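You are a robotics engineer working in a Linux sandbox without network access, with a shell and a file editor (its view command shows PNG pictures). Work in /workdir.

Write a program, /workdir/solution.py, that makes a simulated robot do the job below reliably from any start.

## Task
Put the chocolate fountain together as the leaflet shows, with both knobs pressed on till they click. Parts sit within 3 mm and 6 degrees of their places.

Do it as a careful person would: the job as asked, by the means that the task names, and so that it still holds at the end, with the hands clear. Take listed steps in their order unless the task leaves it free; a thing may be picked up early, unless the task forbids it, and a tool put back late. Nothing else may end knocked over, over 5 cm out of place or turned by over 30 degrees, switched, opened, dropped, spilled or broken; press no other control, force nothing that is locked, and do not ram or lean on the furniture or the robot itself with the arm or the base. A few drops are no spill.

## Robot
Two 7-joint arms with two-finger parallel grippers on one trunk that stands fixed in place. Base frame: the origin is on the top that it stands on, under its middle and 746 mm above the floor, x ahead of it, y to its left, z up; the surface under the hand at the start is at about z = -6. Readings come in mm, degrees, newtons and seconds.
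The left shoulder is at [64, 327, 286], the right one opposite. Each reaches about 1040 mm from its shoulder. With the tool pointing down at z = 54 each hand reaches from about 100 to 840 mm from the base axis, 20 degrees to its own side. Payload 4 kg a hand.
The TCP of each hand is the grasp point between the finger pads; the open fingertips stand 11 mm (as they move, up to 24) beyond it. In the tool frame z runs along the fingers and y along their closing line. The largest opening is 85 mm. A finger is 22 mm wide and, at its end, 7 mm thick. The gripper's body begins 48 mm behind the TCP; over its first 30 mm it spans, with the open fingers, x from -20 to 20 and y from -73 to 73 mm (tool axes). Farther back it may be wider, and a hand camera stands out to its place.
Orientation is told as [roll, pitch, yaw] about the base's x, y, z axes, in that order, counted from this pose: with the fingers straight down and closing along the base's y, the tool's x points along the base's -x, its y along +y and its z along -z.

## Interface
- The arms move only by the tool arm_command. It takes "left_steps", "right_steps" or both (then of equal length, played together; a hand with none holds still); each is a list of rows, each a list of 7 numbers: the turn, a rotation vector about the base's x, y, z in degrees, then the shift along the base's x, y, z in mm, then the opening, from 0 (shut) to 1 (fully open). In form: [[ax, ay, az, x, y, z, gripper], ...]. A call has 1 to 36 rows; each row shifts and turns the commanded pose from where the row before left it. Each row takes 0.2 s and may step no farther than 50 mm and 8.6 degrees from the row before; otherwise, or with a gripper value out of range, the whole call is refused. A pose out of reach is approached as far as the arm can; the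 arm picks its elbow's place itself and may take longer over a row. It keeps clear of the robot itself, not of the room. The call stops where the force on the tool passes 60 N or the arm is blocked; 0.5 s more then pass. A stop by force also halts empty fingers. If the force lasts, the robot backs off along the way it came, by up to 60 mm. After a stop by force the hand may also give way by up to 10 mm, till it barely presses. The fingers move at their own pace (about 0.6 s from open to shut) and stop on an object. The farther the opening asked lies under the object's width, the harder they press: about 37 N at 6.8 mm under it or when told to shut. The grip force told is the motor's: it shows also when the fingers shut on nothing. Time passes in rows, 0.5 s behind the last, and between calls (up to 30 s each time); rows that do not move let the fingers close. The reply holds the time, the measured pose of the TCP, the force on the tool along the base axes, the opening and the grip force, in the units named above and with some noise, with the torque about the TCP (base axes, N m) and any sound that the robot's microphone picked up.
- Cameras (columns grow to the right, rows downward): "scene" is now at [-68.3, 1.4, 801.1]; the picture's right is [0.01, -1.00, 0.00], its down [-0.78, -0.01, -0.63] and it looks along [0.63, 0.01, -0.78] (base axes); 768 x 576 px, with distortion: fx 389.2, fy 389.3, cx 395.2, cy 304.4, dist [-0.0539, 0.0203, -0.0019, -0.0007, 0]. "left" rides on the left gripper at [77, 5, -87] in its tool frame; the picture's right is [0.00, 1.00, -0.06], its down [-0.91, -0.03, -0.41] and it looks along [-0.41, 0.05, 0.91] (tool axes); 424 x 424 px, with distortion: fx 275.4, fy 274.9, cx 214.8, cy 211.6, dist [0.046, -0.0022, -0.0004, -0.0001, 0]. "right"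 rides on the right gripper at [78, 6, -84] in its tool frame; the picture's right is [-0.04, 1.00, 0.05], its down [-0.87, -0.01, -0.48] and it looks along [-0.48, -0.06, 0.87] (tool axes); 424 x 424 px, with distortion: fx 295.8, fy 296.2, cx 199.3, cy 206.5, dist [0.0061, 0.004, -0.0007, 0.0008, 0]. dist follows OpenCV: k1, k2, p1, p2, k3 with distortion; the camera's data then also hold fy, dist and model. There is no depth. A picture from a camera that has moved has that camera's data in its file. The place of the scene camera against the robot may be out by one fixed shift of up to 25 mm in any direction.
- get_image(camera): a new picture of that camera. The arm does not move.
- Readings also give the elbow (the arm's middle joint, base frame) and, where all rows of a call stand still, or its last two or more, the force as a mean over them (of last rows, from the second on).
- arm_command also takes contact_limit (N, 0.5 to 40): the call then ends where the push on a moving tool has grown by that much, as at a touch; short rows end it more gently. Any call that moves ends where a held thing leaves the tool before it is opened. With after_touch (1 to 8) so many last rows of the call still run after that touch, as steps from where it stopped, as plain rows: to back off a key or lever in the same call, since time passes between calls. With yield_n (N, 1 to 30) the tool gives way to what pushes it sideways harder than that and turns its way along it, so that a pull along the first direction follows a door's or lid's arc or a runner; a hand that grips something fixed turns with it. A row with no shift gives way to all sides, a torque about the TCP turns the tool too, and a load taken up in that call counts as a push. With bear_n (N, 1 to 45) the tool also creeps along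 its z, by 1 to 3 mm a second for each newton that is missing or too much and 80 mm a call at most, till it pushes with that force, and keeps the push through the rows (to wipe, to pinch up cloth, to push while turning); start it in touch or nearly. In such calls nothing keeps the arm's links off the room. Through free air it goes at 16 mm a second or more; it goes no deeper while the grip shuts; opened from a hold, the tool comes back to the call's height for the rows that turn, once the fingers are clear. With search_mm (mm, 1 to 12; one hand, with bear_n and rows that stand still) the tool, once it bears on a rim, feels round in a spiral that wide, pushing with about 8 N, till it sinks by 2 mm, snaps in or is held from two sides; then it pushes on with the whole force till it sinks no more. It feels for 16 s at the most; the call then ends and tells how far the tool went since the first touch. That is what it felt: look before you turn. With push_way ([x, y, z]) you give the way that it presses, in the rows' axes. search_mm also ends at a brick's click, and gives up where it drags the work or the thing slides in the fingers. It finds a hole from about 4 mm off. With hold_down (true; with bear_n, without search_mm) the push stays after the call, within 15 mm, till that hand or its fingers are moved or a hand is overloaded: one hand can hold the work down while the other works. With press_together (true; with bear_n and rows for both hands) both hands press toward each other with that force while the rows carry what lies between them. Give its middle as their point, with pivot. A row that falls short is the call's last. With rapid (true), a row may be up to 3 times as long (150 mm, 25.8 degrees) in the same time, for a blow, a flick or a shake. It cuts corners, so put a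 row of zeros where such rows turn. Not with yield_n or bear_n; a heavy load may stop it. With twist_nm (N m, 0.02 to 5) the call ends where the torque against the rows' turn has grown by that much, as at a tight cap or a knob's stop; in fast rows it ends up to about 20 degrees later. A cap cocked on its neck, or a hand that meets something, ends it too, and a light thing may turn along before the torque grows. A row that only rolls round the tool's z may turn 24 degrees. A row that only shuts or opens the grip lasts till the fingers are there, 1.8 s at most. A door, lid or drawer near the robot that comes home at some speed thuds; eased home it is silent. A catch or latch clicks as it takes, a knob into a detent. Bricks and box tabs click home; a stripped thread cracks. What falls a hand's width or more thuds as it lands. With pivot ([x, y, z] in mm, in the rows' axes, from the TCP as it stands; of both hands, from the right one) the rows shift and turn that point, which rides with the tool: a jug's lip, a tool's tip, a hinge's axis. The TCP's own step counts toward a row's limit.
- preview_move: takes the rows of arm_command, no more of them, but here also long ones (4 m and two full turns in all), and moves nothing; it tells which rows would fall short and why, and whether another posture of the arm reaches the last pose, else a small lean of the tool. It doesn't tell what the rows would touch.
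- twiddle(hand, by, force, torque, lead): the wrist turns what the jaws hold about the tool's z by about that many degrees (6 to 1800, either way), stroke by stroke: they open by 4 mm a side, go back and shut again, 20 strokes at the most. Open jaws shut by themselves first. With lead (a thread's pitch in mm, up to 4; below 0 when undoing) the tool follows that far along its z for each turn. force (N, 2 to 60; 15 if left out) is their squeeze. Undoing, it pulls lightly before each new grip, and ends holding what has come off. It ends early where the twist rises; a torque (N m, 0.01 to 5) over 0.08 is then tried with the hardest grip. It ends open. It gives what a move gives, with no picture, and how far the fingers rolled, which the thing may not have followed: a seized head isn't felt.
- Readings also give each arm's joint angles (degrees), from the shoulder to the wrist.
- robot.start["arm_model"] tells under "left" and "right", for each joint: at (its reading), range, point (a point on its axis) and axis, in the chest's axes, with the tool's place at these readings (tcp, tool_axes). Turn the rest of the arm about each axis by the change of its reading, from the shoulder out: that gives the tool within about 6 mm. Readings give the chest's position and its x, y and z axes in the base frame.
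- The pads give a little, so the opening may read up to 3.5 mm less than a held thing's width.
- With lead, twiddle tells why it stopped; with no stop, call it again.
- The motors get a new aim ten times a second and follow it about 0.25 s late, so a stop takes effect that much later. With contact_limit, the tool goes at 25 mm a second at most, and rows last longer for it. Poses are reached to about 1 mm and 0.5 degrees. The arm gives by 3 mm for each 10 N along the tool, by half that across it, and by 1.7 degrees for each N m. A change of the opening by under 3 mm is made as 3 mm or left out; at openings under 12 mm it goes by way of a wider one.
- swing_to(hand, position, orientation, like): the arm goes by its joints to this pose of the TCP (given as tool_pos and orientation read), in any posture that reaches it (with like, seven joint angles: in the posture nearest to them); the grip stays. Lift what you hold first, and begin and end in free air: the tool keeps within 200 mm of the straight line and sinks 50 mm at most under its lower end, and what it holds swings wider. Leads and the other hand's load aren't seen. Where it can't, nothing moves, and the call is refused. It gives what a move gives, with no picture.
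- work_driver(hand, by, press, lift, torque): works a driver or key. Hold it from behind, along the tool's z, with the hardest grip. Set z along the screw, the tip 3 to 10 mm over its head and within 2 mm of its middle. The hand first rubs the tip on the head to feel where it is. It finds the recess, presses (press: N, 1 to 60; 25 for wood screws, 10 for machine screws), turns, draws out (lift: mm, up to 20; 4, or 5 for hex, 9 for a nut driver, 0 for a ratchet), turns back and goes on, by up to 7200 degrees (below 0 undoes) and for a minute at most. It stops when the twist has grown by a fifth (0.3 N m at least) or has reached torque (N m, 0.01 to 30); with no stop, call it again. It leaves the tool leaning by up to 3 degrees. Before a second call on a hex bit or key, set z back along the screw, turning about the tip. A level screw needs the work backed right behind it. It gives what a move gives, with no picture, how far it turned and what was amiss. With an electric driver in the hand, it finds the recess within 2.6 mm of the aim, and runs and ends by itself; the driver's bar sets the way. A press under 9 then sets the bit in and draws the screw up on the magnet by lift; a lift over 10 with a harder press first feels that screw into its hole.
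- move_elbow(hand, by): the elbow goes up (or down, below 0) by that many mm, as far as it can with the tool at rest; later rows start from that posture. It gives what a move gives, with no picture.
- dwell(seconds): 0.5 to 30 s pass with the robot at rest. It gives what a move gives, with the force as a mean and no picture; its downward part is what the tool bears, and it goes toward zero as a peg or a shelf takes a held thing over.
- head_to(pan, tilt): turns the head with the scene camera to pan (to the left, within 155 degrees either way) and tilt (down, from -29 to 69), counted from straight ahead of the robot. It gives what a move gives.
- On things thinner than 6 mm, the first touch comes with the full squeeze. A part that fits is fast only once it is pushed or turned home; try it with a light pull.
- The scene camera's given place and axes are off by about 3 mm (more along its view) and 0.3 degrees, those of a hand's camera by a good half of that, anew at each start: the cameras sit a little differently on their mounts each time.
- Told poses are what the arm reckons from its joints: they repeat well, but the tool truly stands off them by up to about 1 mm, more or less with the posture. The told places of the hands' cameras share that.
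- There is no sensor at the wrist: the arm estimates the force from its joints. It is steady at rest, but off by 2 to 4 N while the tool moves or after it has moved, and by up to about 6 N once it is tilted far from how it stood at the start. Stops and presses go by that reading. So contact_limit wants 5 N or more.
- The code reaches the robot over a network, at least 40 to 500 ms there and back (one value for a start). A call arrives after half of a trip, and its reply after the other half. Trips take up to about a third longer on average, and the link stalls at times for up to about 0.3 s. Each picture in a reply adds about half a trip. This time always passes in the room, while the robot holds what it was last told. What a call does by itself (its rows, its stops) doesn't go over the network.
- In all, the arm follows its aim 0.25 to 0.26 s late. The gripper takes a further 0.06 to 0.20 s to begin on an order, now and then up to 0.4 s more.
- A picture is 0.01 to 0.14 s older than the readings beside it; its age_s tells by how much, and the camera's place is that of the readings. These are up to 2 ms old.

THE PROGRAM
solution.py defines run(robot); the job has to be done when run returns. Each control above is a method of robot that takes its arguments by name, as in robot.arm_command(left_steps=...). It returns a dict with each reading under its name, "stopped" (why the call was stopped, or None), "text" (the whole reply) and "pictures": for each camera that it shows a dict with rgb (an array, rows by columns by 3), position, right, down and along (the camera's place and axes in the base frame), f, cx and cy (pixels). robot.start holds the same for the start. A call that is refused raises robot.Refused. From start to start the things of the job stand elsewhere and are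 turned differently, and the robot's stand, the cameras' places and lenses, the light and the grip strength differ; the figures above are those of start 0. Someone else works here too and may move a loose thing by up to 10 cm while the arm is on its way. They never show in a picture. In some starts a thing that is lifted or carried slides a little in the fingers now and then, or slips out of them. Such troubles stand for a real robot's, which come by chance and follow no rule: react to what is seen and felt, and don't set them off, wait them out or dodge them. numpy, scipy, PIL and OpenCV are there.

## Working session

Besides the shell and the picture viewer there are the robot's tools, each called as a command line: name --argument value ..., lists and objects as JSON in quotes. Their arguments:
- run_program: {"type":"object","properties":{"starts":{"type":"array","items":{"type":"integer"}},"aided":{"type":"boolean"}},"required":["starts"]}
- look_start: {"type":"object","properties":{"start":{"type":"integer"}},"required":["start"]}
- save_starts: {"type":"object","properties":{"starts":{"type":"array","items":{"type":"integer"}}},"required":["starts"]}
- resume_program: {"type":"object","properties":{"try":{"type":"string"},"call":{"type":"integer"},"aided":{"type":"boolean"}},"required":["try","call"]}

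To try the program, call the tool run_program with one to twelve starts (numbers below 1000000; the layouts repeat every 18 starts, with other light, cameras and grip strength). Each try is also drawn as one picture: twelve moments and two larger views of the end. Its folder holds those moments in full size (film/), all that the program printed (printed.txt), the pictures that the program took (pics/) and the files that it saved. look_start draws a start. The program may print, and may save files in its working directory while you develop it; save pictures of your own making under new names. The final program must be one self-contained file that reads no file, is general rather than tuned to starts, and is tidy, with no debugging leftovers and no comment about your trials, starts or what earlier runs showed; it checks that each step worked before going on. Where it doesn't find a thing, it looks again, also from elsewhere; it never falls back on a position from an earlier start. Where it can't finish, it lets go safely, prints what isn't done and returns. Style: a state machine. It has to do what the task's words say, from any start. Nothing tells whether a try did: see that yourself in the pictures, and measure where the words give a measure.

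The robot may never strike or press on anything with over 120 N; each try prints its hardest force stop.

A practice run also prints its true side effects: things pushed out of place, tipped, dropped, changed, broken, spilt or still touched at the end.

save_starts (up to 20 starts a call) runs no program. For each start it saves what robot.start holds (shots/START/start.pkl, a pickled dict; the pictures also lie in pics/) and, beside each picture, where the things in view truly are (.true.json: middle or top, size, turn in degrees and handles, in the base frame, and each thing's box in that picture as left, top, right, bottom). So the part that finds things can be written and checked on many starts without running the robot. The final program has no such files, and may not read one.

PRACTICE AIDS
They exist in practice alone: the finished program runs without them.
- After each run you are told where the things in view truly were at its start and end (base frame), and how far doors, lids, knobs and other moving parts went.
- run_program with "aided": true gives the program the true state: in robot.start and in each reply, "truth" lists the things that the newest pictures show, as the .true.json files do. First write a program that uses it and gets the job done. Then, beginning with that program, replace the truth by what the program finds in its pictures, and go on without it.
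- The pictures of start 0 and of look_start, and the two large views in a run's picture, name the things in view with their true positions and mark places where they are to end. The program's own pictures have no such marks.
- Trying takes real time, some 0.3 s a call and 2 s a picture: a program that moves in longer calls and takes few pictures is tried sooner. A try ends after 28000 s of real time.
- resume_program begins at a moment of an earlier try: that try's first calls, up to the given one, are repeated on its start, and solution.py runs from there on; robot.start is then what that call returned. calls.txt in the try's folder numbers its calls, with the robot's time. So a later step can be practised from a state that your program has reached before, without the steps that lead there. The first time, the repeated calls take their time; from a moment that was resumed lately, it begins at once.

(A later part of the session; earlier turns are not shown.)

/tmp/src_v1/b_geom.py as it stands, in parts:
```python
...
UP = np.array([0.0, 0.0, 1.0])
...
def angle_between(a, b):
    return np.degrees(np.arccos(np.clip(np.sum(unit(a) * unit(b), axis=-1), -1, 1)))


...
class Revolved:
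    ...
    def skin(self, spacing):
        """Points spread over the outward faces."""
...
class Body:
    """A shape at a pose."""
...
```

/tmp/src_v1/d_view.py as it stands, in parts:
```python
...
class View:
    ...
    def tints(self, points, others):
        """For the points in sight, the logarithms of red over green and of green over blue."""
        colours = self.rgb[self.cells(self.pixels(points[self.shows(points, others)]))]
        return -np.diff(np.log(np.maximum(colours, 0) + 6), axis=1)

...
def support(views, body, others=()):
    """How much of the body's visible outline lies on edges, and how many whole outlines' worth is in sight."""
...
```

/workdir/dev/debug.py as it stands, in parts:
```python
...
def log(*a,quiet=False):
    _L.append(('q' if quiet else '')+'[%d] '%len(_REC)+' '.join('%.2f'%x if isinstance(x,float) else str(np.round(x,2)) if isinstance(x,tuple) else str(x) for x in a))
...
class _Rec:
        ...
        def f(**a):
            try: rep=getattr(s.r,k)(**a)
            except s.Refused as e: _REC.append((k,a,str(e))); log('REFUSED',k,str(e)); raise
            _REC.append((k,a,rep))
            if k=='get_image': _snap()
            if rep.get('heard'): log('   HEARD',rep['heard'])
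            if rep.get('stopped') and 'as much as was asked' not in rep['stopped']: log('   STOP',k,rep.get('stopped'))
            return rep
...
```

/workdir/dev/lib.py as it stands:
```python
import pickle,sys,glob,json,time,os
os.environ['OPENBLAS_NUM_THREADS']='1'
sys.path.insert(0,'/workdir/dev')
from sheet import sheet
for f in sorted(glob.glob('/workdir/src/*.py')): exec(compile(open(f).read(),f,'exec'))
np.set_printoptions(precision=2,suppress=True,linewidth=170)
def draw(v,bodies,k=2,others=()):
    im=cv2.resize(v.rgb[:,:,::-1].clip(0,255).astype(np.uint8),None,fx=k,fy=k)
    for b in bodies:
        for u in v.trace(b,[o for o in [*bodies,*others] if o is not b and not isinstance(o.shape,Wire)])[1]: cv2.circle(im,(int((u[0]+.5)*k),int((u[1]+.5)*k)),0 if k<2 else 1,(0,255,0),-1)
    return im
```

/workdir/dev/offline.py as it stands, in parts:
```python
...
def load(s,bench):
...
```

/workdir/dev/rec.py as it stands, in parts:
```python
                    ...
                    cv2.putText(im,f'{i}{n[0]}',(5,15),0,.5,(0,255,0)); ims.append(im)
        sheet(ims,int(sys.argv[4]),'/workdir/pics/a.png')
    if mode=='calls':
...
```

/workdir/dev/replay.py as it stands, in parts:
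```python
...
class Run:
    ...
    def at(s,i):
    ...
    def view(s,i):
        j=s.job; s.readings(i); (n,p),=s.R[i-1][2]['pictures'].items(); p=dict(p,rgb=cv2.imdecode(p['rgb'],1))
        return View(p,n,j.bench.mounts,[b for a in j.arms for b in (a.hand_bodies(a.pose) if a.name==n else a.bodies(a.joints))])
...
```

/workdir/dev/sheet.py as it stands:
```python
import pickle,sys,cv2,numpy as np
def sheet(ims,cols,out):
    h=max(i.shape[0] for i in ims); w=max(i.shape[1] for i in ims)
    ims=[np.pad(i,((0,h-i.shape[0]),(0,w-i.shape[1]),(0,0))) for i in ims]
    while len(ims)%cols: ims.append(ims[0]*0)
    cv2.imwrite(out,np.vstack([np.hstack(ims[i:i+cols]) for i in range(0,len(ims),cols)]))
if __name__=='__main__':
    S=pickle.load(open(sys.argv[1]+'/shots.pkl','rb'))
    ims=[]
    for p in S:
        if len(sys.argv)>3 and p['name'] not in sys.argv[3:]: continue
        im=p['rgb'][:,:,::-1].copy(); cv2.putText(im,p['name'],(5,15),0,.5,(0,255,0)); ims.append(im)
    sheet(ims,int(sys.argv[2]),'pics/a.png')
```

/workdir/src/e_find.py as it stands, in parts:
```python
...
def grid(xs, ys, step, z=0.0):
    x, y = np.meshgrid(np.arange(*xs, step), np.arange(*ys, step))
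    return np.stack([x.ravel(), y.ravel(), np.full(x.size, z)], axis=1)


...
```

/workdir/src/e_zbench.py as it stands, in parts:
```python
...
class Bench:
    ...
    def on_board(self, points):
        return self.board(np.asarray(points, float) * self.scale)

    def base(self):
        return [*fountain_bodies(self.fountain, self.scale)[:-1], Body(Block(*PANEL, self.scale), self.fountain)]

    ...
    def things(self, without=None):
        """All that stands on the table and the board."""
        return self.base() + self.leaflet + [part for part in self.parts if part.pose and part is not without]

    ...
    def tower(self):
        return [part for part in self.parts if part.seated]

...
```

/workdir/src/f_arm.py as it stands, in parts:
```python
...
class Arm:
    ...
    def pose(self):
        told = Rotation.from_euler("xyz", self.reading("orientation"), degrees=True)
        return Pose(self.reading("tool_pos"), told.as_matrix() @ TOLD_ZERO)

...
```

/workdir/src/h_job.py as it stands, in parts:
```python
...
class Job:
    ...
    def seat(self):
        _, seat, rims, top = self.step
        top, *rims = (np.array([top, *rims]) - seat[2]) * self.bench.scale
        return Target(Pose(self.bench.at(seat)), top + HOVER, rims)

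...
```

```bash
cd /workdir && sed -n '/^\[38[0-9]\] == plan heat/,/^\[470\]/p' runs/013_start55/log.txt | cut -c1-160 | grep -v base | head -60; python3 dev/rec.py 013_start55 calls 396-431 | sed 's/{"[rl].*//' | cut -c1-220; python3 dev/rec.py 013_start55 truth 390 'heat knob' | head -30
```

```text
[380] == plan heat knob left [711. 200.  14.] tilt 0 az 70 cost 0.13 0.74 cpu 0.44 clock 879.10
[386] look 0.68 [ 0.69 -0.18  0.06] 0.00
[389] look 0.62 [ 0.16  0.34 -0.  ] 0.00
[391] look 0.60 [ 0.04 -0.22  0.  ] 0.00
[393] grasp 25.46 26.00 38.7
[394] carry [523.28  -5.76  44.88] 0.23
q[397] shifts [0.06 0.45 0.2 ] 0.00
[397] held 1 [0.34 0.35 0.34 0.35 0.32] [ 0.97  2.49 -0.53] [-0.09  4.53 -0.01]
q[400] shifts [0.04 0.88 0.53] 0.00
[400] held 1 [0.42 0.42 0.38 0.41 0.38] [-0.37 -0.49 -0.67] [ 0.18  0.22 -0.02]
[402] touch 10.24 5.72 [-1.   0.2  0.4]
q[404] shifts [0.26 1.24 1.04] 0.00
[404] held 1 [0.43 0.43 0.43 0.43 0.38] [ 0.28 -0.24  0.41] [-0.05  0.14  0.  ]
[406] touch 11.21 5.72 [-1.   0.1  0.2]
q[408] shifts [0.2  1.61 1.12] 0.00
[408] held 1 [0.43 0.43 0.43 0.42 0.4 ] [-0.11  0.12 -0.02] [-0.    0.26  0.  ]
[410] touch 11.73 5.72 [-0.7  0.3 -0.9]
q[412] shifts [0.37 1.56 1.22] 0.00
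[412] held 1 [0.42 0.42 0.43 0.4  0.42] [-0.26 -0.01 -0.04] [ 0.01 -0.11 -0.  ]
q[415] shifts [0.38 1.66 1.26] 0.00
[415] held 1 [0.43 0.43 0.43 0.43 0.34] [ 0.41 -0.09 -0.48] [ 0.08  0.93 -0.01]
[417] touch 12.69 5.72 [-1.  -1.4 -0.4]
q[419] shifts [0.24 1.45 1.14] 0.00
[419] held 1 [0.43 0.42 0.43 0.38 0.42] [0.37 0.35 0.01] [ 0.08  0.03 -0.01]
q[422] shifts [0.42 1.58 1.16] 0.00
[422] held 1 [0.43 0.43 0.43 0.43 0.4 ] [-0.19 -0.07 -0.15] [-0.04 -0.16  0.  ]
[427] touch 3.42 -8 [ 1.7  0.2 -0.1]
q[429] shifts [0.56 1.64 0.96] 0.00
[429] held 1 [0.45 0.39 0.45 0.39 0.44] [-0.14  0.2  -0.33] [-0.09  2.27  0.01]
[431] touch 6.00 5.72 [ 1.8 -0.2 -1.4]
[431] SETBACK in retry the heat knob does not go down
[432] carry [523.28  -5.76  44.88] 0.26
q[434] shifts [ 0.32 -0.42  0.05] 0.00
[434] held 1 [0.44 0.44 0.45 0.44 0.43] [ 0.19 -0.21  0.29] [ 0.13  1.43 -0.02]
q[437] shifts [ 0.44 -0.53 -0.06] 0.00
[437] held 1 [0.47 0.48 0.47 0.46 0.47] [ 0.56  0.01 -1.61] [ 0.25  0.59 -0.04]
[439] touch 12.65 5.72 [-1.4 -0.9  0.9]
q[441] shifts [ 0.65 -0.76 -0.1 ] 0.00
[441] held 1 [0.49 0.49 0.49 0.49 0.45] [ 0.06 -0.26  1.02] [ 0.23 -0.44 -0.04]
q[444] shifts [ 0.58 -0.88 -0.28] 0.00
[444] held 1 [0.47 0.47 0.46 0.46 0.47] [-0.25  0.61 -0.5 ] [ 0.14  0.55 -0.02]
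[446] touch 11.97 5.72 [-1.2 -1.  -0.7]
q[448] shifts [ 0.71 -0.93 -0.18] 0.00
[448] held 1 [0.47 0.47 0.47 0.46 0.46] [ 0.17 -0.37  0.08] [ 0.05  0.11 -0.01]
[450] touch 11.86 5.72 [-0.2 -0.6 -0.5]
q[452] shifts [ 0.8  -0.82 -0.31] 0.00
[452] held 1 [0.47 0.47 0.47 0.47 0.47] [ 0.15 -0.32  0.54] [ 0.13 -0.18 -0.03]
q[455] shifts [ 0.73 -1.01 -0.43] 0.00
[455] held 1 [0.47 0.47 0.47 0.47 0.46] [-0.48  0.46 -0.2 ] [-0.03 -3.13 -0.04]
[457] touch 10.17 5.72 [ 0.8 -1.1  0.7]
q[459] shifts [ 0.8  -0.89 -0.24] 0.00
[459] held 1 [0.46 0.46 0.46 0.46 0.45] [ 0.36 -0.23  0.27] [0.15 3.09 0.03]
[464] touch 2.31 -8 [-2.4 -0.9 -0.1]
[464] release 2.31 [-2.4 -0.9 -0.1]
q[468] shifts [ 0.56 -0.83  0.01] 0.00
[468] over heat knob 1 [0.65 0.65 0.65] [-0.76  2.73  4.1 ] 2.69
[468] SETBACK in verify the heat knob does not sit in its place
[485] over heat knob 6 [0.6  0.6  0.55] [-0.76 -0.16  0.94] 1.40
[485] SEARCH [ 545.53 -143.08    5.04] 97.16 cpu 2.98 lost []
[490] press 14 [0.92 0.06 0.09] [-2.4  2.  13.5]
396 swing_to {'hand': 'left', 'position': [523.8, -5.9, 99.3], 'orientation': [-0.1, -0.2, -130.1], 'like': [35.7, 46.7, 0.0, 75.1, -0.2, 58.3, -85.5]} -> (920.0, [523.2, -6.3, 99.2], [0.2, 0.8, -1.7], 26.0, 38.8, '', {}
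397 get_image {'camera': 'left'} -> (None, None, None, None, None, '', {'taken': ''})
398 arm_command {'left_steps': ('2x sum', [-3.4, 3.0, 0.3, -1.5, 1.7, -0.0], 15.5), 'contact_limit': 6} -> (923.7, [522.5, -3.9, 99.0], [0.9, -1.6, -2.6], 26.0, 38.6, '', 
399 arm_command {'left_steps': ('2x sum', [0.0, -0.0, 0.1, -0.0, -0.0, -9.7], 15.5), 'contact_limit': 6} -> (925.0, [522.7, -4.4, 89.4], [-0.8, -0.6, 0.5], 26.0, 38.4, '', 
400 get_image {'camera': 'left'} -> (None, None, None, None, None, '', {'taken': ''})
401 arm_command {'left_steps': ('1x sum', [-0.3, -0.0, 0.0, 0.6, -0.4, -0.1], 15.5), 'contact_limit': 6} -> (927.0, [522.7, -4.3, 89.5], [-1.5, -1.1, 0.4], 26.0, 39.0, '', 
402 arm_command {'left_steps': ('10x sum', [-0.0, 0.0, -0.1, 0.0, 0.0, -9.9], 15.5), 'contact_limit': 6} -> (929.8, [523.2, -3.7, 84.0], [-1.0, 0.2, 0.4], 26.0, 38.1, 'stopped in row 10 (left hand): the force on the tool
403 arm_command {'left_steps': ('3x sum', [-0.0, -0.0, 0.0, 0.0, 0.0, 7.0], 15.5)} -> (931.3, [522.8, -5.1, 90.5], [-0.8, -1.9, -2.3], 26.0, 38.8, '', 
404 get_image {'camera': 'left'} -> (None, None, None, None, None, '', {'taken': ''})
405 arm_command {'left_steps': ('1x sum', [-0.1, 0.1, -0.0, -0.1, -0.7, -0.5], 15.5), 'contact_limit': 6} -> (933.3, [522.8, -4.9, 90.3], [-0.7, -1.9, -2.3], 26.0, 38.0, '', 
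406 arm_command {'left_steps': ('12x sum', [0.0, 0.0, -0.0, 0.0, 0.0, -11.1], 15.5), 'contact_limit': 6} -> (936.2, [523.3, -4.7, 84.9], [-1.0, 0.1, 0.2], 26.0, 38.6, 'stopped in row 10 (left hand): the force on the tool
407 arm_command {'left_steps': ('3x sum', [-0.0, 0.0, -0.0, 0.0, 0.0, 7.0], 15.5)} -> (937.7, [522.8, -5.9, 91.7], [-1.2, -0.1, -1.6], 26.0, 38.0, '', 
408 get_image {'camera': 'left'} -> (None, None, None, None, None, '', {'taken': ''})
409 arm_command {'left_steps': ('1x sum', [-0.2, 0.2, 0.0, 1.5, -0.1, -0.2], 15.5), 'contact_limit': 6} -> (939.8, [524.1, -5.5, 91.8], [-1.5, -1.8, -2.5], 26.0, 38.6, '', 
410 arm_command {'left_steps': ('13x sum', [0.0, 0.0, 0.1, -0.0, -0.0, -12.4], 15.5), 'contact_limit': 6} -> (942.7, [523.9, -5.4, 85.3], [-0.7, 0.3, -0.9], 26.0, 38.5, 'stopped in row 10 (left hand): the force on the to
411 arm_command {'left_steps': ('3x sum', [0.0, 0.0, -0.0, 0.0, 0.0, 7.0], 15.5)} -> (944.2, [524.1, -5.5, 92.3], [-0.6, -2.5, -3.1], 26.0, 37.8, '', 
412 get_image {'camera': 'left'} -> (None, None, None, None, None, '', {'taken': ''})
413 arm_command {'left_steps': ('1x sum', [0.1, -0.1, 0.0, -2.8, 0.2, -0.0], 15.5), 'contact_limit': 6} -> (946.2, [521.2, -5.2, 91.9], [-0.6, -1.0, -2.1], 26.0, 38.4, '', 
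414 arm_command {'left_steps': ('1x sum', [0.0, -0.0, 0.0, 0.0, 0.0, -4.2], 15.5), 'contact_limit': 6} -> (947.4, [521.8, -5.4, 88.0], [0.1, -0.9, 0.2], 26.0, 38.3, '', 
415 get_image {'camera': 'left'} -> (None, None, None, None, None, '', {'taken': ''})
416 arm_command {'left_steps': ('1x sum', [-0.8, 0.5, -0.0, -0.0, -0.2, -0.1], 15.5), 'contact_limit': 6} -> (949.4, [521.4, -5.8, 87.8], [-0.8, -1.5, -2.2], 26.0, 38.5, '', 
417 arm_command {'left_steps': ('10x sum', [0.0, 0.0, -0.1, 0.0, 0.0, -9.4], 15.5), 'contact_limit': 6} -> (951.9, [521.6, -5.5, 85.6], [-1.0, -1.4, -0.4], 26.0, 38.4, 'stopped in row 7 (left hand): the force on the tool
418 arm_command {'left_steps': ('3x sum', [-0.0, -0.0, -0.0, 0.0, 0.0, 7.0], 15.5)} -> (953.4, [521.2, -5.4, 92.7], [0.4, -1.8, -4.4], 26.0, 37.9, '', 
419 get_image {'camera': 'left'} -> (None, None, None, None, None, '', {'taken': ''})
420 arm_command {'left_steps': ('1x sum', [-0.1, -0.0, -0.1, 1.0, 1.6, 0.1], 15.5), 'contact_limit': 6} -> (955.4, [522.7, -4.1, 92.6], [-0.8, -2.5, -2.9], 26.0, 38.4, '', 
421 arm_command {'left_steps': ('1x sum', [-0.0, -0.0, 0.0, 0.0, 0.0, -4.9], 15.5), 'contact_limit': 6} -> (956.5, [522.5, -4.0, 87.8], [-0.5, -0.8, -1.2], 26.0, 38.5, '', 
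422 get_image {'camera': 'left'} -> (None, None, None, None, None, '', {'taken': ''})
423 arm_command {'left_steps': ('1x sum', [0.1, -0.1, 0.0, -0.0, -0.1, 0.0], 15.5), 'contact_limit': 6} -> (958.5, [522.3, -3.9, 87.5], [-0.5, -0.8, -1.3], 26.0, 38.4, '', 
424 arm_command {'left_steps': ('10x sum', [-0.0, -0.0, 0.0, 0.0, 0.0, -9.2], 15.5), 'contact_limit': 6} -> (961.4, [523.8, -3.2, 79.4], [2.3, 0.2, 1.8], 26.0, 38.5, '', 
425 arm_command {'left_steps': ('1x sum', [-0.0, -0.0, 0.1, -0.0, -0.0, 0.8], 15.5), 'contact_limit': 6} -> (962.5, [523.8, -3.2, 79.3], [2.5, 0.0, 1.1], 26.0, 38.6, '', 
426 arm_command {'left_steps': ('2x sum', [0.0, 0.0, 0.0, 0.0, 0.0, -3.5], 15.5), 'contact_limit': 6} -> (963.7, [523.8, -3.1, 76.7], [2.0, 0.3, 0.6], 26.0, 38.1, '', 
427 arm_command {'left_steps': ('14x sum', [0.0, -0.0, -0.0, 0.0, 0.0, -11.0], 15.5), 'contact_limit': 6} -> (966.1, [523.5, -3.4, 76.3], [1.7, 0.2, -0.1], 26.0, 38.6, 'stopped in row 7 (left hand): the force on the tool
428 arm_command {'left_steps': ('3x sum', [0.0, -0.0, 0.0, 0.0, 0.0, 7.0], 15.5)} -> (967.5, [523.0, -3.3, 82.2], [2.3, -1.3, -3.6], 26.0, 38.4, '', 
429 get_image {'camera': 'left'} -> (None, None, None, None, None, '', {'taken': ''})
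430 arm_command {'left_steps': ('1x sum', [-1.7, 1.5, -0.0, 0.3, -2.1, -0.7], 15.5), 'contact_limit': 6} -> (969.5, [523.9, -3.0, 82.4], [2.1, 3.1, -1.6], 26.0, 38.2, '', 
431 arm_command {'left_steps': ('4x sum', [0.0, -0.0, 0.1, -0.0, -0.0, -3.7], 15.5), 'contact_limit': 6} -> (971.6, [523.8, -3.0, 78.7], [1.8, -0.2, -1.4], 26.0, 38.1, 'stopped in row 4 (left hand): the force on the tool
393 heat knob [712.0, 199.0, 14.0] 0 [5.0, 23.0] 
394 heat knob [713.0, 198.0, 59.0] 0 [50.0, 67.0] 
395 heat knob [713.0, 198.0, 84.0] 0 [75.0, 93.0] 
396 heat knob [523.0, -7.0, 77.0] 0 [68.0, 86.0] 
397 heat knob [524.0, -7.0, 77.0] 0 [68.0, 86.0] 
398 heat knob [521.0, -6.0, 77.0] 4 [67.0, 87.0] 
399 heat knob [521.0, -6.0, 67.0] 4 [58.0, 77.0] 
401 heat knob [521.0, -6.0, 67.0] 5 [58.0, 77.0] 
402 heat knob [522.0, -6.0, 62.0] 4 [52.0, 72.0] 
403 heat knob [521.0, -7.0, 69.0] 4 [59.0, 78.0] 
405 heat knob [521.0, -7.0, 68.0] 4 [59.0, 78.0] 
406 heat knob [522.0, -7.0, 63.0] 4 [53.0, 73.0] 
407 heat knob [521.0, -8.0, 70.0] 3 [60.0, 79.0] 
409 heat knob [522.0, -8.0, 70.0] 4 [60.0, 80.0] 
410 heat knob [522.0, -8.0, 64.0] 4 [54.0, 73.0] 
413 heat knob [520.0, -8.0, 70.0] 4 [60.0, 80.0] 
414 heat knob [520.0, -8.0, 66.0] 4 [56.0, 76.0] 
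415 heat knob [520.0, -7.0, 66.0] 4 [57.0, 76.0] 
416 heat knob [519.0, -8.0, 66.0] 5 [56.0, 76.0] 
417 heat knob [520.0, -8.0, 64.0] 4 [54.0, 74.0] 
418 heat knob [519.0, -8.0, 71.0] 4 [61.0, 81.0] 
420 heat knob [521.0, -7.0, 71.0] 4 [61.0, 80.0] 
421 heat knob [521.0, -7.0, 66.0] 4 [56.0, 76.0] 
424 heat knob [522.0, -6.0, 58.0] 4 [48.0, 67.0] 
426 heat knob [522.0, -6.0, 55.0] 3 [45.0, 64.0] 
427 heat knob [522.0, -6.0, 54.0] 1 [45.0, 63.0] 
428 heat knob [521.0, -6.0, 60.0] 1 [51.0, 69.0] 
430 heat knob [522.0, -6.0, 61.0] 3 [51.0, 70.0] 
431 heat knob [522.0, -6.0, 57.0] 2 [48.0, 66.0] 
432 heat knob [522.0, -7.0, 76.0] 2 [67.0, 85.0] 
```

```bash
cd /workdir && cat > /tmp/a.py <<'E'
exec(open('/workdir/dev/replay.py').read())
ims=[]
for s,ii in ((60,(554,611,622)),(62,(357,550)),(63,(439,)),(64,(415,)),(66,(414,))):
    r=Run(f'013_start{s}')
    for i in ii:
        j=r.at(i); b=j.bench; v=r.view(i); part=j.part
        body=j.arm.held if j.arm.load else Body(part.shape,part.pose or j.seat.pose)
        others=b.things(part)
        t=v.tints(body.pose(body.shape.skin(4)),[body,*others])-b.board_tints[v.name]
        board=b.on_board(grid((-120, 160), (-400, 420), 10)); bt=v.tints(board,b.things())
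        print(s,i,part.kind,len(t),np.median(t,0) if len(t) else None,'board now',len(bt),np.median(bt,0)-b.board_tints[v.name] if len(bt) else None,support([v],body,others))
        im=draw(v,[body],1); cv2.putText(im,f'{s}/{i}',(5,15),0,.5,(0,255,0)); ims.append(im)
sheet(ims,4,'/workdir/pics/a.png')
E
python3 /tmp/a.py
```

```text
60 554 crown 61 [0.02 0.01] board now 339 [0.02 0.04] (np.float64(0.7022946474859545), 1.000000001)
60 611 heat knob 61 [0.11 0.18] board now 325 [0.02 0.04] (np.float64(0.08420429577031958), 0.4659090919090909)
60 622 heat knob 45 [0.   0.01] board now 465 [0.01 0.03] (np.float64(0.17377715446288172), 0.2962962972962963)
62 357 tube 228 [0.08 0.54] board now 112 [ 0.   -0.01] (np.float64(0.5630795602915303), 1.000000001)
62 550 crown 44 [-0.07 -0.04] board now 1200 [-0.   -0.02] (np.float64(0.5672987520674913), 0.892000001)
63 439 motor knob 87 [ 0.02 -0.15] board now 206 [0.01 0.02] (np.float64(0.380121705526831), 0.6771300458430493)
64 415 crown 50 [0.04 0.06] board now 991 [ 0.   -0.01] (np.float64(0.6898557016428915), 0.8776223786223776)
66 414 tube 190 [0.03 0.52] board now 0 None (np.float64(0.5139274811035427), 0.8309859164929577)
```

View /workdir/pics/a.png

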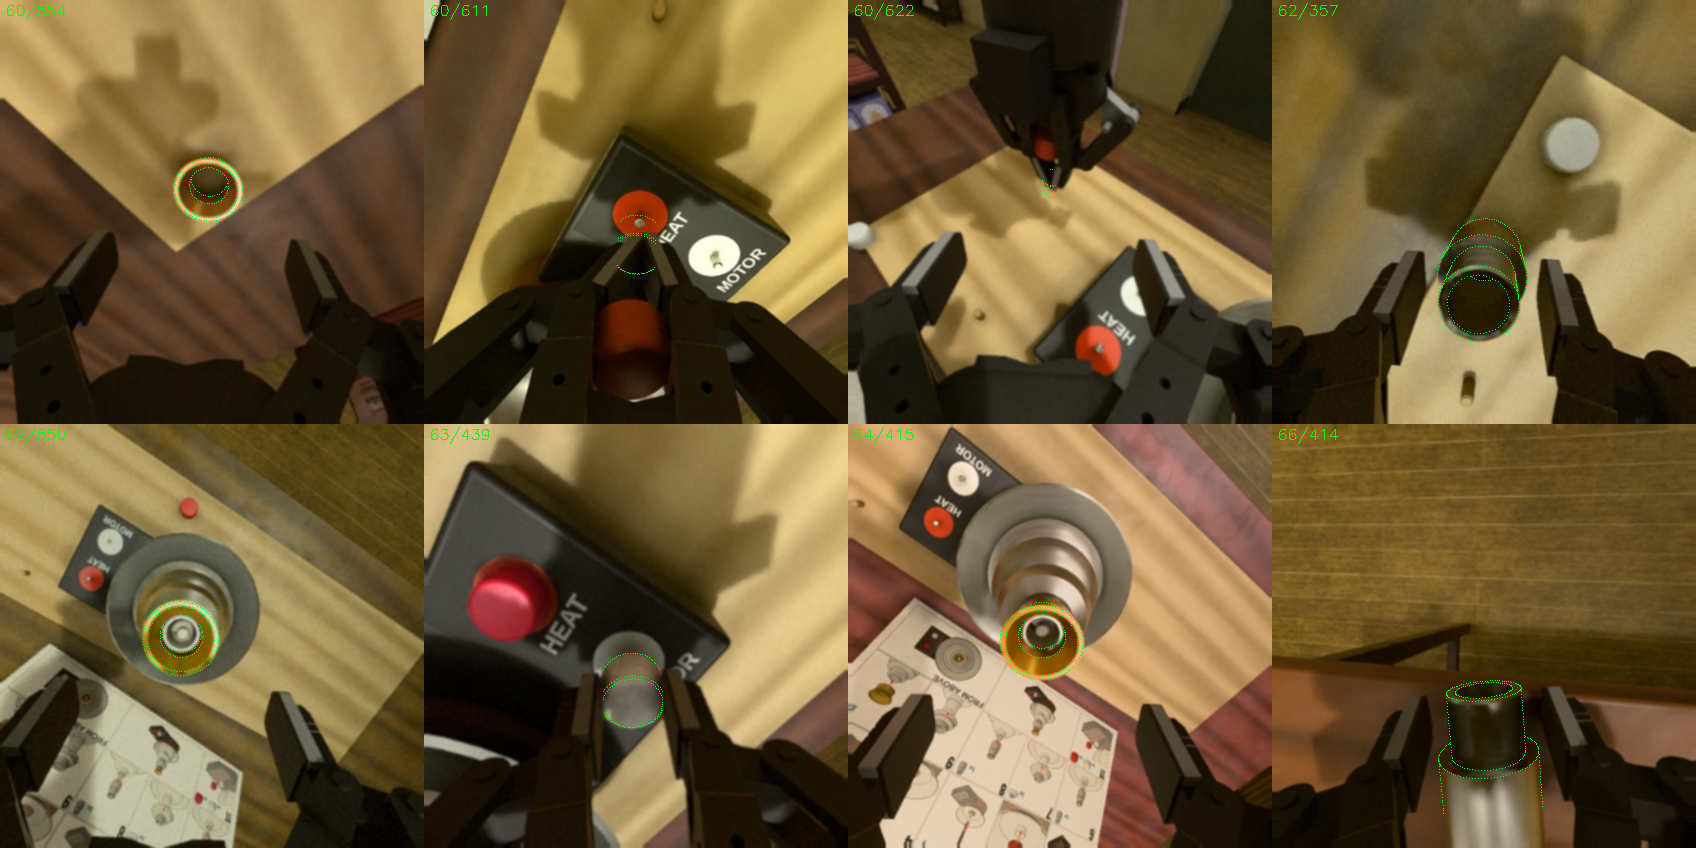

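```bash
cd /workdir && python3 dev/rec.py 013_start60 calls 603-612 | sed 's/{"[rl].*//' | cut -c1-250; python3 dev/rec.py 013_start60 truth 598 'heat knob' | head -8; python3 - <<'E'
import pickle,numpy as np
start,R=pickle.load(open('/workdir/runs/013_start60/rec.pkl','rb'))
print(R[609][2]['text'][:900])
for s in range(55,66):
    start,R=pickle.load(open(f'/workdir/runs/013_start{s}/rec.pkl','rb'))
    L=open(f'/workdir/runs/013_start{s}/log.txt').read().split('\n')
    print(s,[' '.join(l.split()[2:]) for l in L if ' grasp 2' in l and 'SETB' not in l and float(l.split()[2])<27 and float(l.split()[2])>22])
E
```

```text
603 get_image {'camera': 'left'} -> (None, None, None, None, None, '', {'taken': ''})
604 arm_command {'left_steps': ('9x sum', [-0.0, 0.0, 0.0, -0.1, -0.1, -35.0], 42.4), 'contact_limit': 7} -> (1295.5, [546.4, 250.5, 39.8], [0.8, -0.1, 0.8], 42.5, 0.0, '', 
605 get_image {'camera': 'left'} -> (None, None, None, None, None, '', {'taken': ''})
606 arm_command {'left_steps': ('1x sum', [0.0, -0.0, -0.0, 0.2, 0.0, 0.0], 42.4)} -> (1296.5, [546.7, 250.4, 40.2], [0.5, 0.2, 0.6], 42.5, 0.1, '', 
607 arm_command {'left_steps': ('2x sum', [0.0, 0.0, 0.0, 0.0, 0.0, 0.0], 14.4)} -> (1298.0, [546.6, 250.4, 40.2], [0.4, 0.2, 1.0], 25.0, 42.8, '', 
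608 arm_command {'left_steps': ('9x sum', [0.0, -0.0, 0.0, 0.0, 0.0, 45.0], 14.4), 'contact_limit': 15} -> (1300.4, [546.9, 249.8, 85.2], [1.1, 2.1, 0.0], 25.0, 42.5, '', 
609 swing_to {'hand': 'left', 'position': [546.9, 250.2, 110.8], 'orientation': [-0.1, 0.1, -40.1], 'like': [9.1, 36.9, 0.0, 93.1, -0.0, 50.1, -149.0]} -> (1301.6, [547.2, 249.8, 110.8], [0.8, 1.6, 0.1], 25.0, 42.7, '', {})
610 swing_to {'hand': 'left', 'position': [511.0, 109.2, 101.7], 'orientation': [-0.1, 0.0, -60.0], 'like': [25.9, 38.6, 0.0, 91.7, -0.1, 49.7, -145.8]} -> (1303.2, [510.7, 108.6, 101.1], [0.7, 1.5, -1.2], 20.7, 21.7, '', {})
611 get_image {'camera': 'left'} -> (None, None, None, None, None, '', {'taken': ''})
612 swing_to {'hand': 'left', 'position': [510.7, 109.2, 101.7], 'orientation': [-0.1, 0.0, -100.0], 'like': [26.0, 38.6, 0.0, 91.7, -0.0, 49.7, -105.9]} -> (1307.3, [510.7, 108.8, 101.6], [0.4, 1.2, 0.3], 20.7, 37.6, '', {})
607 heat knob [545.0, 251.0, 18.0] 0 [10.0, 27.0] 
608 heat knob [546.0, 251.0, 63.0] 0 [55.0, 72.0] 
609 heat knob [546.0, 251.0, 89.0] 0 [81.0, 97.0] 
610 heat knob [511.0, 106.0, 131.0] 10 [119.0, 142.0] 
611 heat knob [511.0, 107.0, 132.0] 10 [120.0, 143.0] 
612 heat knob [509.0, 107.0, 131.0] 10 [120.0, 142.0] 
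614 heat knob [508.0, 109.0, 131.0] 10 [120.0, 142.0] 
616 heat knob [589.0, 242.0, 139.0] 10 [128.0, 151.0] 
clock: 1303.2
left_tool_pos: [510.7, 108.6, 101.1]
left_orientation: [-0.1, 0.4, -60.1]
left_contact_force: [0.7, 1.5, -1.2]
left_moment: [-0.34, 0.21, 0.23]
left_gripper_width: 20.7
left_finger_force: 21.7
left_joint angles: [27.4, 38.8, 2.1, 91.5, -1.5, 50.1, -144.7]
left_elbow: [297.0, 213.1, 614.0]
right_tool_pos: [399.8, -439.9, 389.9]
right_orientation: [-0.2, 9.9, 165.1]
right_contact_force: [1.2, 1.1, -0.1]
right_moment: [-0.12, -0.01, -0.01]
right_gripper_width: 85.0
right_finger_force: 0.1
right_joint angles: [-13.4, -1.5, 5.3, 93.6, -0.7, 78.1, 3.9]
right_elbow: [48.9, -333.1, 706.1]
chest position: [0.2, 0.0, 286.1]
chest axes: [[1.0, -0.0001, 0.0], [0.0001, 1.0, 0.0], [0.0, 0.0, 1.0]]
head pan, tilt: [0.1, 52.1]
55 ['25.46 26.00 38.7', '25.46 26.00 35.5']
56 ['25.99 26.40 41.6', '25.99 26.80 43.2']
57 ['25.00 25.60 33.1', '25.00 25.60 36.5']
58 []
59 ['24.28 24.80 39.9', '24.28 24.80 42.0']
60 ['24.38 25.00 42.8']
61 ['25.60 26.50 40.8', '25.60 25.90 37.3']
62 ['25.17 26.00 37.2']
63 ['25.77 25.90 40.4', '25.77 25.90 39.2']
64 ['25.11 25.60 38.8', '25.11 25.60 38.8']
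65 ['24.80 25.30 42.9', '24.80 25.50 37.8']
```

```bash
cd /workdir && grep -h '== plan tube' runs/013_start{55,57,59,66}/log.txt | cut -c1-110; grep -B2 'not closed' runs/013_start{59,66}/log.txt | grep -v SETB | grep -v '^--' | cut -c15-120; grep -B1 'base has been' runs/013_start{56,58}/log.txt | grep -v 'SETB\|^--' | cut -c15-120; cat > /tmp/a.py <<'E'
exec(open('/workdir/dev/replay.py').read())
rows=pickle.load(open('/tmp/sw.pkl','rb'))
T=lambda f: angle_between(f[3][:,2],-UP)
for x in rows:
    if x['ok'] and T(x['f1'])>95.2: print(x['s'],x['i'],x['q0'].round(),x['q1'].round(),round(T(x['f0'])),round(T(x['f1'])),x['w'])
ims=[]
for s,ii in ((58,(265,266,302,303)),(59,(197,198)),(60,(271,272))):
    r=Run(f'013_start{s}')
    for i in ii:
        j=r.at(i); b=j.bench; v=r.view(i); part=j.part
        body=j.arm.held if j.arm.load else Body(part.shape,part.pose or j.seat.pose)
        im=draw(v,[body,*b.base(),*b.tower()],1); cv2.putText(im,f'{s}/{i}',(5,15),0,.5,(0,255,0)); ims.append(im)
sheet(ims,4,'/workdir/pics/a.png')
E
python3 /tmp/a.py
```

```text
[128] == plan tube left [712.  35.  35.] tilt 60 az 260 cost 0.40 3.64 cpu 5.70 clock 319.00
[200] == plan tube right [390. 170.  11.] tilt 52 az 172 cost 0.70 5.41 cpu 2.71 clock 481.80
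[275] == plan tube right [ 762. -106.   10.] tilt 98 az 1 cost 0.14 7.00 cpu 0.70 clock 655.50
[134] == plan tube left [656. 109.  38.] tilt 60 az 260 cost 0.40 3.53 cpu 6.06 clock 282.50
[202] == plan tube left [413. 283.  38.] tilt 30 az 100 cost 0.30 3.83 cpu 2.42 clock 408.40
[271] == plan tube left [737. 339.  13.] tilt 90 az -12 cost 0.27 6.15 cpu 0.66 clock 539.90
[125] == plan tube left [748. 423.  20.] tilt 52 az -70 cost 0.36 3.53 cpu 6.45 clock 315.60
[261] == plan tube left [600. 340.  33.] tilt 45 az 260 cost 0.31 3.00 cpu 4.86 clock 645.40
[340] == plan tube left [387. 308.   7.] tilt 106 az 186 cost 1.61 8.74 cpu 3.29 clock 809.20
[370] == plan tube right [387. 309.   9.] tilt 70 az 185 cost 0.44 6.56 cpu 2.88 clock 886.50
[372] == plan tube right [387. 309.   9.] tilt 60 az 185 cost 1.92 7.80 cpu 2.95 clock 899.90
[374] == plan tube right [387. 309.   9.] tilt 70 az 185 cost 1.47 8.11 cpu 3.22 clock 908.10
[376] == plan tube right [387. 309.   9.] tilt 80 az 185 cost 2.17 8.30 cpu 3.19 clock 916.90
[121] == plan tube left [661. 291.  38.] tilt 60 az -80 cost 0.42 3.71 cpu 4.74 clock 304.20
[189] == plan tube left [596. 202.  38.] tilt 45 az 260 cost 0.33 3.06 cpu 1.99 clock 459.80
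[257] == plan tube left [836. 317.  15.] tilt 106 az 1 cost 0.27 7.44 cpu 0.41 clock 598.80
[285] == plan tube left [836. 319.  15.] tilt 106 az 2 cost 0.68 7.83 cpu 0.44 clock 670.90
[350] == plan tube left [837. 319.  15.] tilt 106 az 2 cost 1.21 8.11 cpu 0.49 clock 833.50
[406] == plan tube left [836. 321.  16.] tilt 106 az 1 cost 1.35 8.50 cpu 0.50 clock 993.10
[461] == plan tube left [836. 320.  15.] tilt 106 az 0 cost 1.77 8.94 cpu 0.51 clock 1165.50
[518] == plan tube left [836. 331.  15.] tilt 106 az 5 cost 2.18 9.28 cpu 0.60 clock 1344.80
59/log.txt-[349] look 0.58 [0.   0.05 0.45] 0.63
59/log.txt-[351] grasp 28.18 36.30 45.6
66/log.txt-[267] look 0.57 [ 0.01 -0.09 -0.04] 0.40
66/log.txt-[269] grasp 28.66 38.00 39.9
66/log.txt-[293] look 0.57 [-0.23  0.23  0.2 ] 0.13
66/log.txt-[295] grasp 28.66 37.50 39.3
66/log.txt-[357] look 0.54 [ 0.06 -0.24  0.17] 0.30
66/log.txt-[359] grasp 28.66 37.50 39.6
66/log.txt-[468] look 0.58 [-0.24  0.33  0.1 ] 0.96
66/log.txt-[470] grasp 28.66 37.50 39.6
66/log.txt-[525] look 0.57 [-0.12  0.07  0.2 ] 0.12
66/log.txt-[527] grasp 28.66 37.50 40.1
56/log.txt-q[254] base 0.33 0.44 0.65 [ 0.4  -1.65  0.  ]
56/log.txt-q[329] base 0.42 0.52 0.74 [-0.26  1.67  0.  ]
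58/log.txt-q[266] base 0.29 0.56 0.69 [1.95 1.83 0.  ]
58/log.txt-q[293] base 0.32 0.56 0.55 [-2.27 -2.32  0.  ]
58/log.txt-q[360] base 0.33 0.58 1.06 [2.85 2.41 0.  ]
55 289 [ 18.  72.   1.  22.   1.  80. -18.] [  78.   27.   25.   91.   81.  102. -114.] 7 98 28.8
55 290 [  77.   26.   24.   91.   82.  103. -113.] [  72.   59.   25.   93.   68.   89. -144.] 98 98 28.8
55 317 [  77.   68.   22.   85.   60.   93. -146.] [  78.   45.   25.   85.   71.  100. -125.] 97 97 85.1
```

View /workdir/pics/a.png

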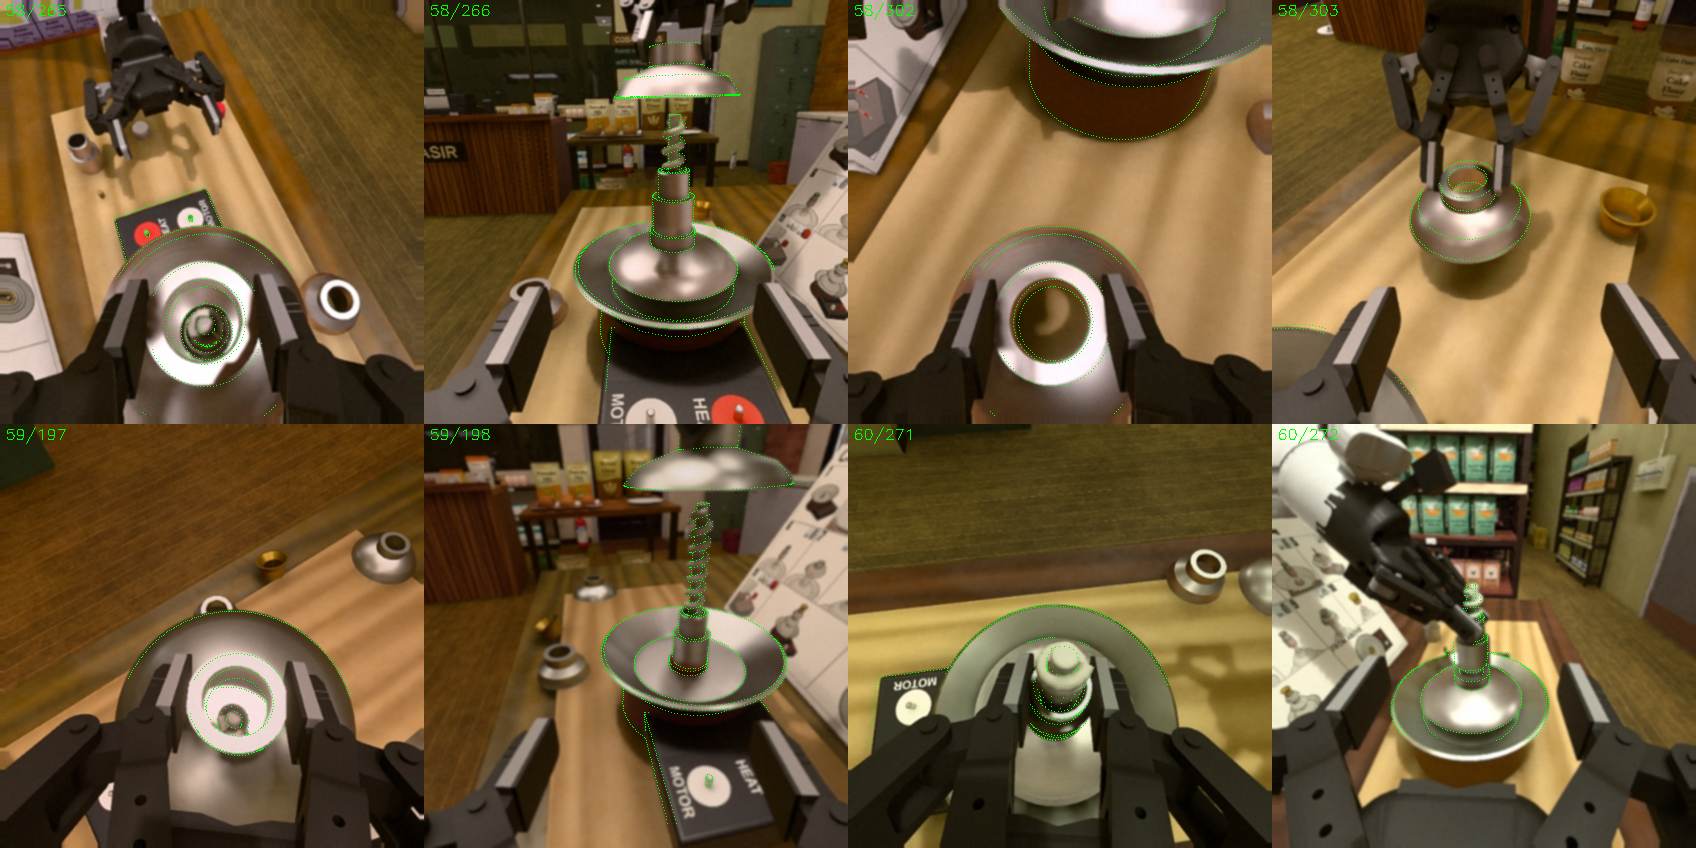

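```bash
cd /workdir && cat > dev/touches.py <<'E'
import re,glob,sys,collections,numpy as np
D=collections.defaultdict(list); R=collections.defaultdict(list); S=[]
for f in sorted(sum([glob.glob(f'/workdir/runs/{a}/log.txt') for a in sys.argv[1:]],[])):
    kind=None; s=f.split('start')[-1].split('/')[0]; L=[m.groups() for m in (re.match(r'q?\[(\d+)\] (.*)',l) for l in open(f)) if m]
    for (i,t),(_,n) in zip(L,L[1:]):
        if t.startswith('== plan'): kind=re.match(r'== plan (.*?) (left|right)',t).group(1)
        elif t.startswith('touch') and not n.startswith('release'): D[kind].append('%s(%s/%s)'%(t.split()[1],s,i))
        elif t.startswith('release'): R[kind].append(float(t.split()[1]))
for k in R: print(k,len(R[k]),'released at',np.percentile(R[k],[0,50,100]).round(1),'caught',len(D[k]),*D[k][:12])
E
python3 dev/touches.py '013*'; grep -h shifts runs/013_start{56,58}/log.txt | cut -c1-70 | awk 'NR%2==0' | paste - - 
```

```text
seal ring 12 released at [1.6 2.  3.1] caught 0
auger 12 released at [-2.4 -0.6  0.4] caught 0
tube 36 released at [-1.5  0.3  2.1] caught 5 8.96(59/166) 8.56(60/265) 8.51(62/250) 7.79(62/255) 7.36(62/260)
large tier 14 released at [-0.6  0.4  1.6] caught 0
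medium tier 15 released at [-1.8  0.5  1.2] caught 0
small tier 13 released at [-1.1  0.2  0.8] caught 0
crown 11 released at [-1.2  1.   1.8] caught 0
heat knob 9 released at [1.  1.6 2.9] caught 31 10.24(55/402) 11.21(55/406) 11.73(55/410) 12.69(55/417) 3.42(55/427) 6.00(55/431) 12.65(55/439) 11.97(55/446) 11.86(55/450) 10.17(55/457) 11.23(57/407) 11.81(57/414)
motor knob 8 released at [0.3 1.8 2.8] caught 14 9.31(63/448) 9.61(63/452) 10.30(63/456) 9.74(63/460) 9.93(64/600) 9.86(64/604) 10.02(64/608) 8.48(64/612) 9.10(64/616) 10.85(64/620) 10.58(64/628) 10.51(64/632)
q[67] shifts [-0.12 -0.07  0.05] [-0.81 -0.51 -0.62] 88.71	q[102] shifts [ 0.21  0.07 -0.32] [-1.06 -0.71 -0.5 ] 91.28
q[116] shifts [ 0.37  0.1  -0.79] [-1.   -0.7  -0.57] 80.89	q[142] shifts [0.34 0.87 0.01] [-0.25 -0.35 -0.39] 74.15
q[158] shifts [-0.12  0.1  -0.61] [-0.17 -0.3  -0.39] 66.02	q[178] shifts [-0.37  0.13 -0.27] [-0.25  0.43 -0.48] 64.91
q[207] shifts [-0.21 -0.08 -0.15] [-0.23 -0.2  -0.46] 88.90	q[217] shifts [-0.26 -0.33 -0.24] [-0.27 -0.22 -0.33] 63.39
q[261] shifts [-0.55 -1.07 -0.59] [0. 0. 0.] 46.65	q[295] shifts [-0.35 -0.29 -0.25] [-0.12 -0.34 -0.28] 77.03
q[325] shifts [ 0.26 -0.91 -0.16] [-0.21 -1.07 -0.1 ] 75.70	q[343] shifts [0.2  0.28 0.4 ] [-0.22  0.22  0.14] 65.68
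q[359] shifts [0.26 0.1  0.7 ] [-0.26  0.19  0.2 ] 62.83	q[430] shifts [-0.62 -0.7  -0.14] [-0.07  0.9  -0.05] 92.98
q[444] shifts [-0.49 -0.86 -0.47] [-0.07  0.87 -0.29] 74.54	q[469] shifts [-0.85 -0.89 -0.47] [-0.36  0.46  0.02] 97.45
q[494] shifts [-0.3   0.16 -0.3 ] 0.00	q[506] shifts [ 0.15 -0.03 -0.18] 0.00
q[532] shifts [-0.37  0.28 -0.19] 0.00	q[85] shifts [ 0.08 -0.7  -0.19] [-0.69 -1.14 -0.27] 77.02
q[102] shifts [ 0.21 -0.78 -0.44] [-0.68 -1.09 -0.4 ] 60.56	q[127] shifts [ 0.26 -0.76 -0.06] [ 0.52 -0.22 -0.08] 90.04
q[157] shifts [-0.97  0.08  0.06] [ 0.94  0.83 -0.25] 89.54	q[167] shifts [-1.57 -0.26 -0.07] [ 0.98  0.83 -0.2 ] 61.71
q[195] shifts [0.49 0.18 0.01] [-0.95 -0.01  0.13] 92.10	q[209] shifts [ 0.61  0.65 -0.13] [-0.89  0.1  -0.02] 79.77
q[230] shifts [-0.92 -0.43 -0.27] [0.85 0.77 0.02] 91.70	q[246] shifts [-0.59 -0.38 -0.77] [ 0.89  0.82 -0.03] 84.59
q[285] shifts [0. 0. 0.] [0. 0. 0.] 53.48	q[314] shifts [-0.28  0.17  0.06] [0. 0. 0.] 53.39
q[334] shifts [0. 0. 0.] 0.00	
```

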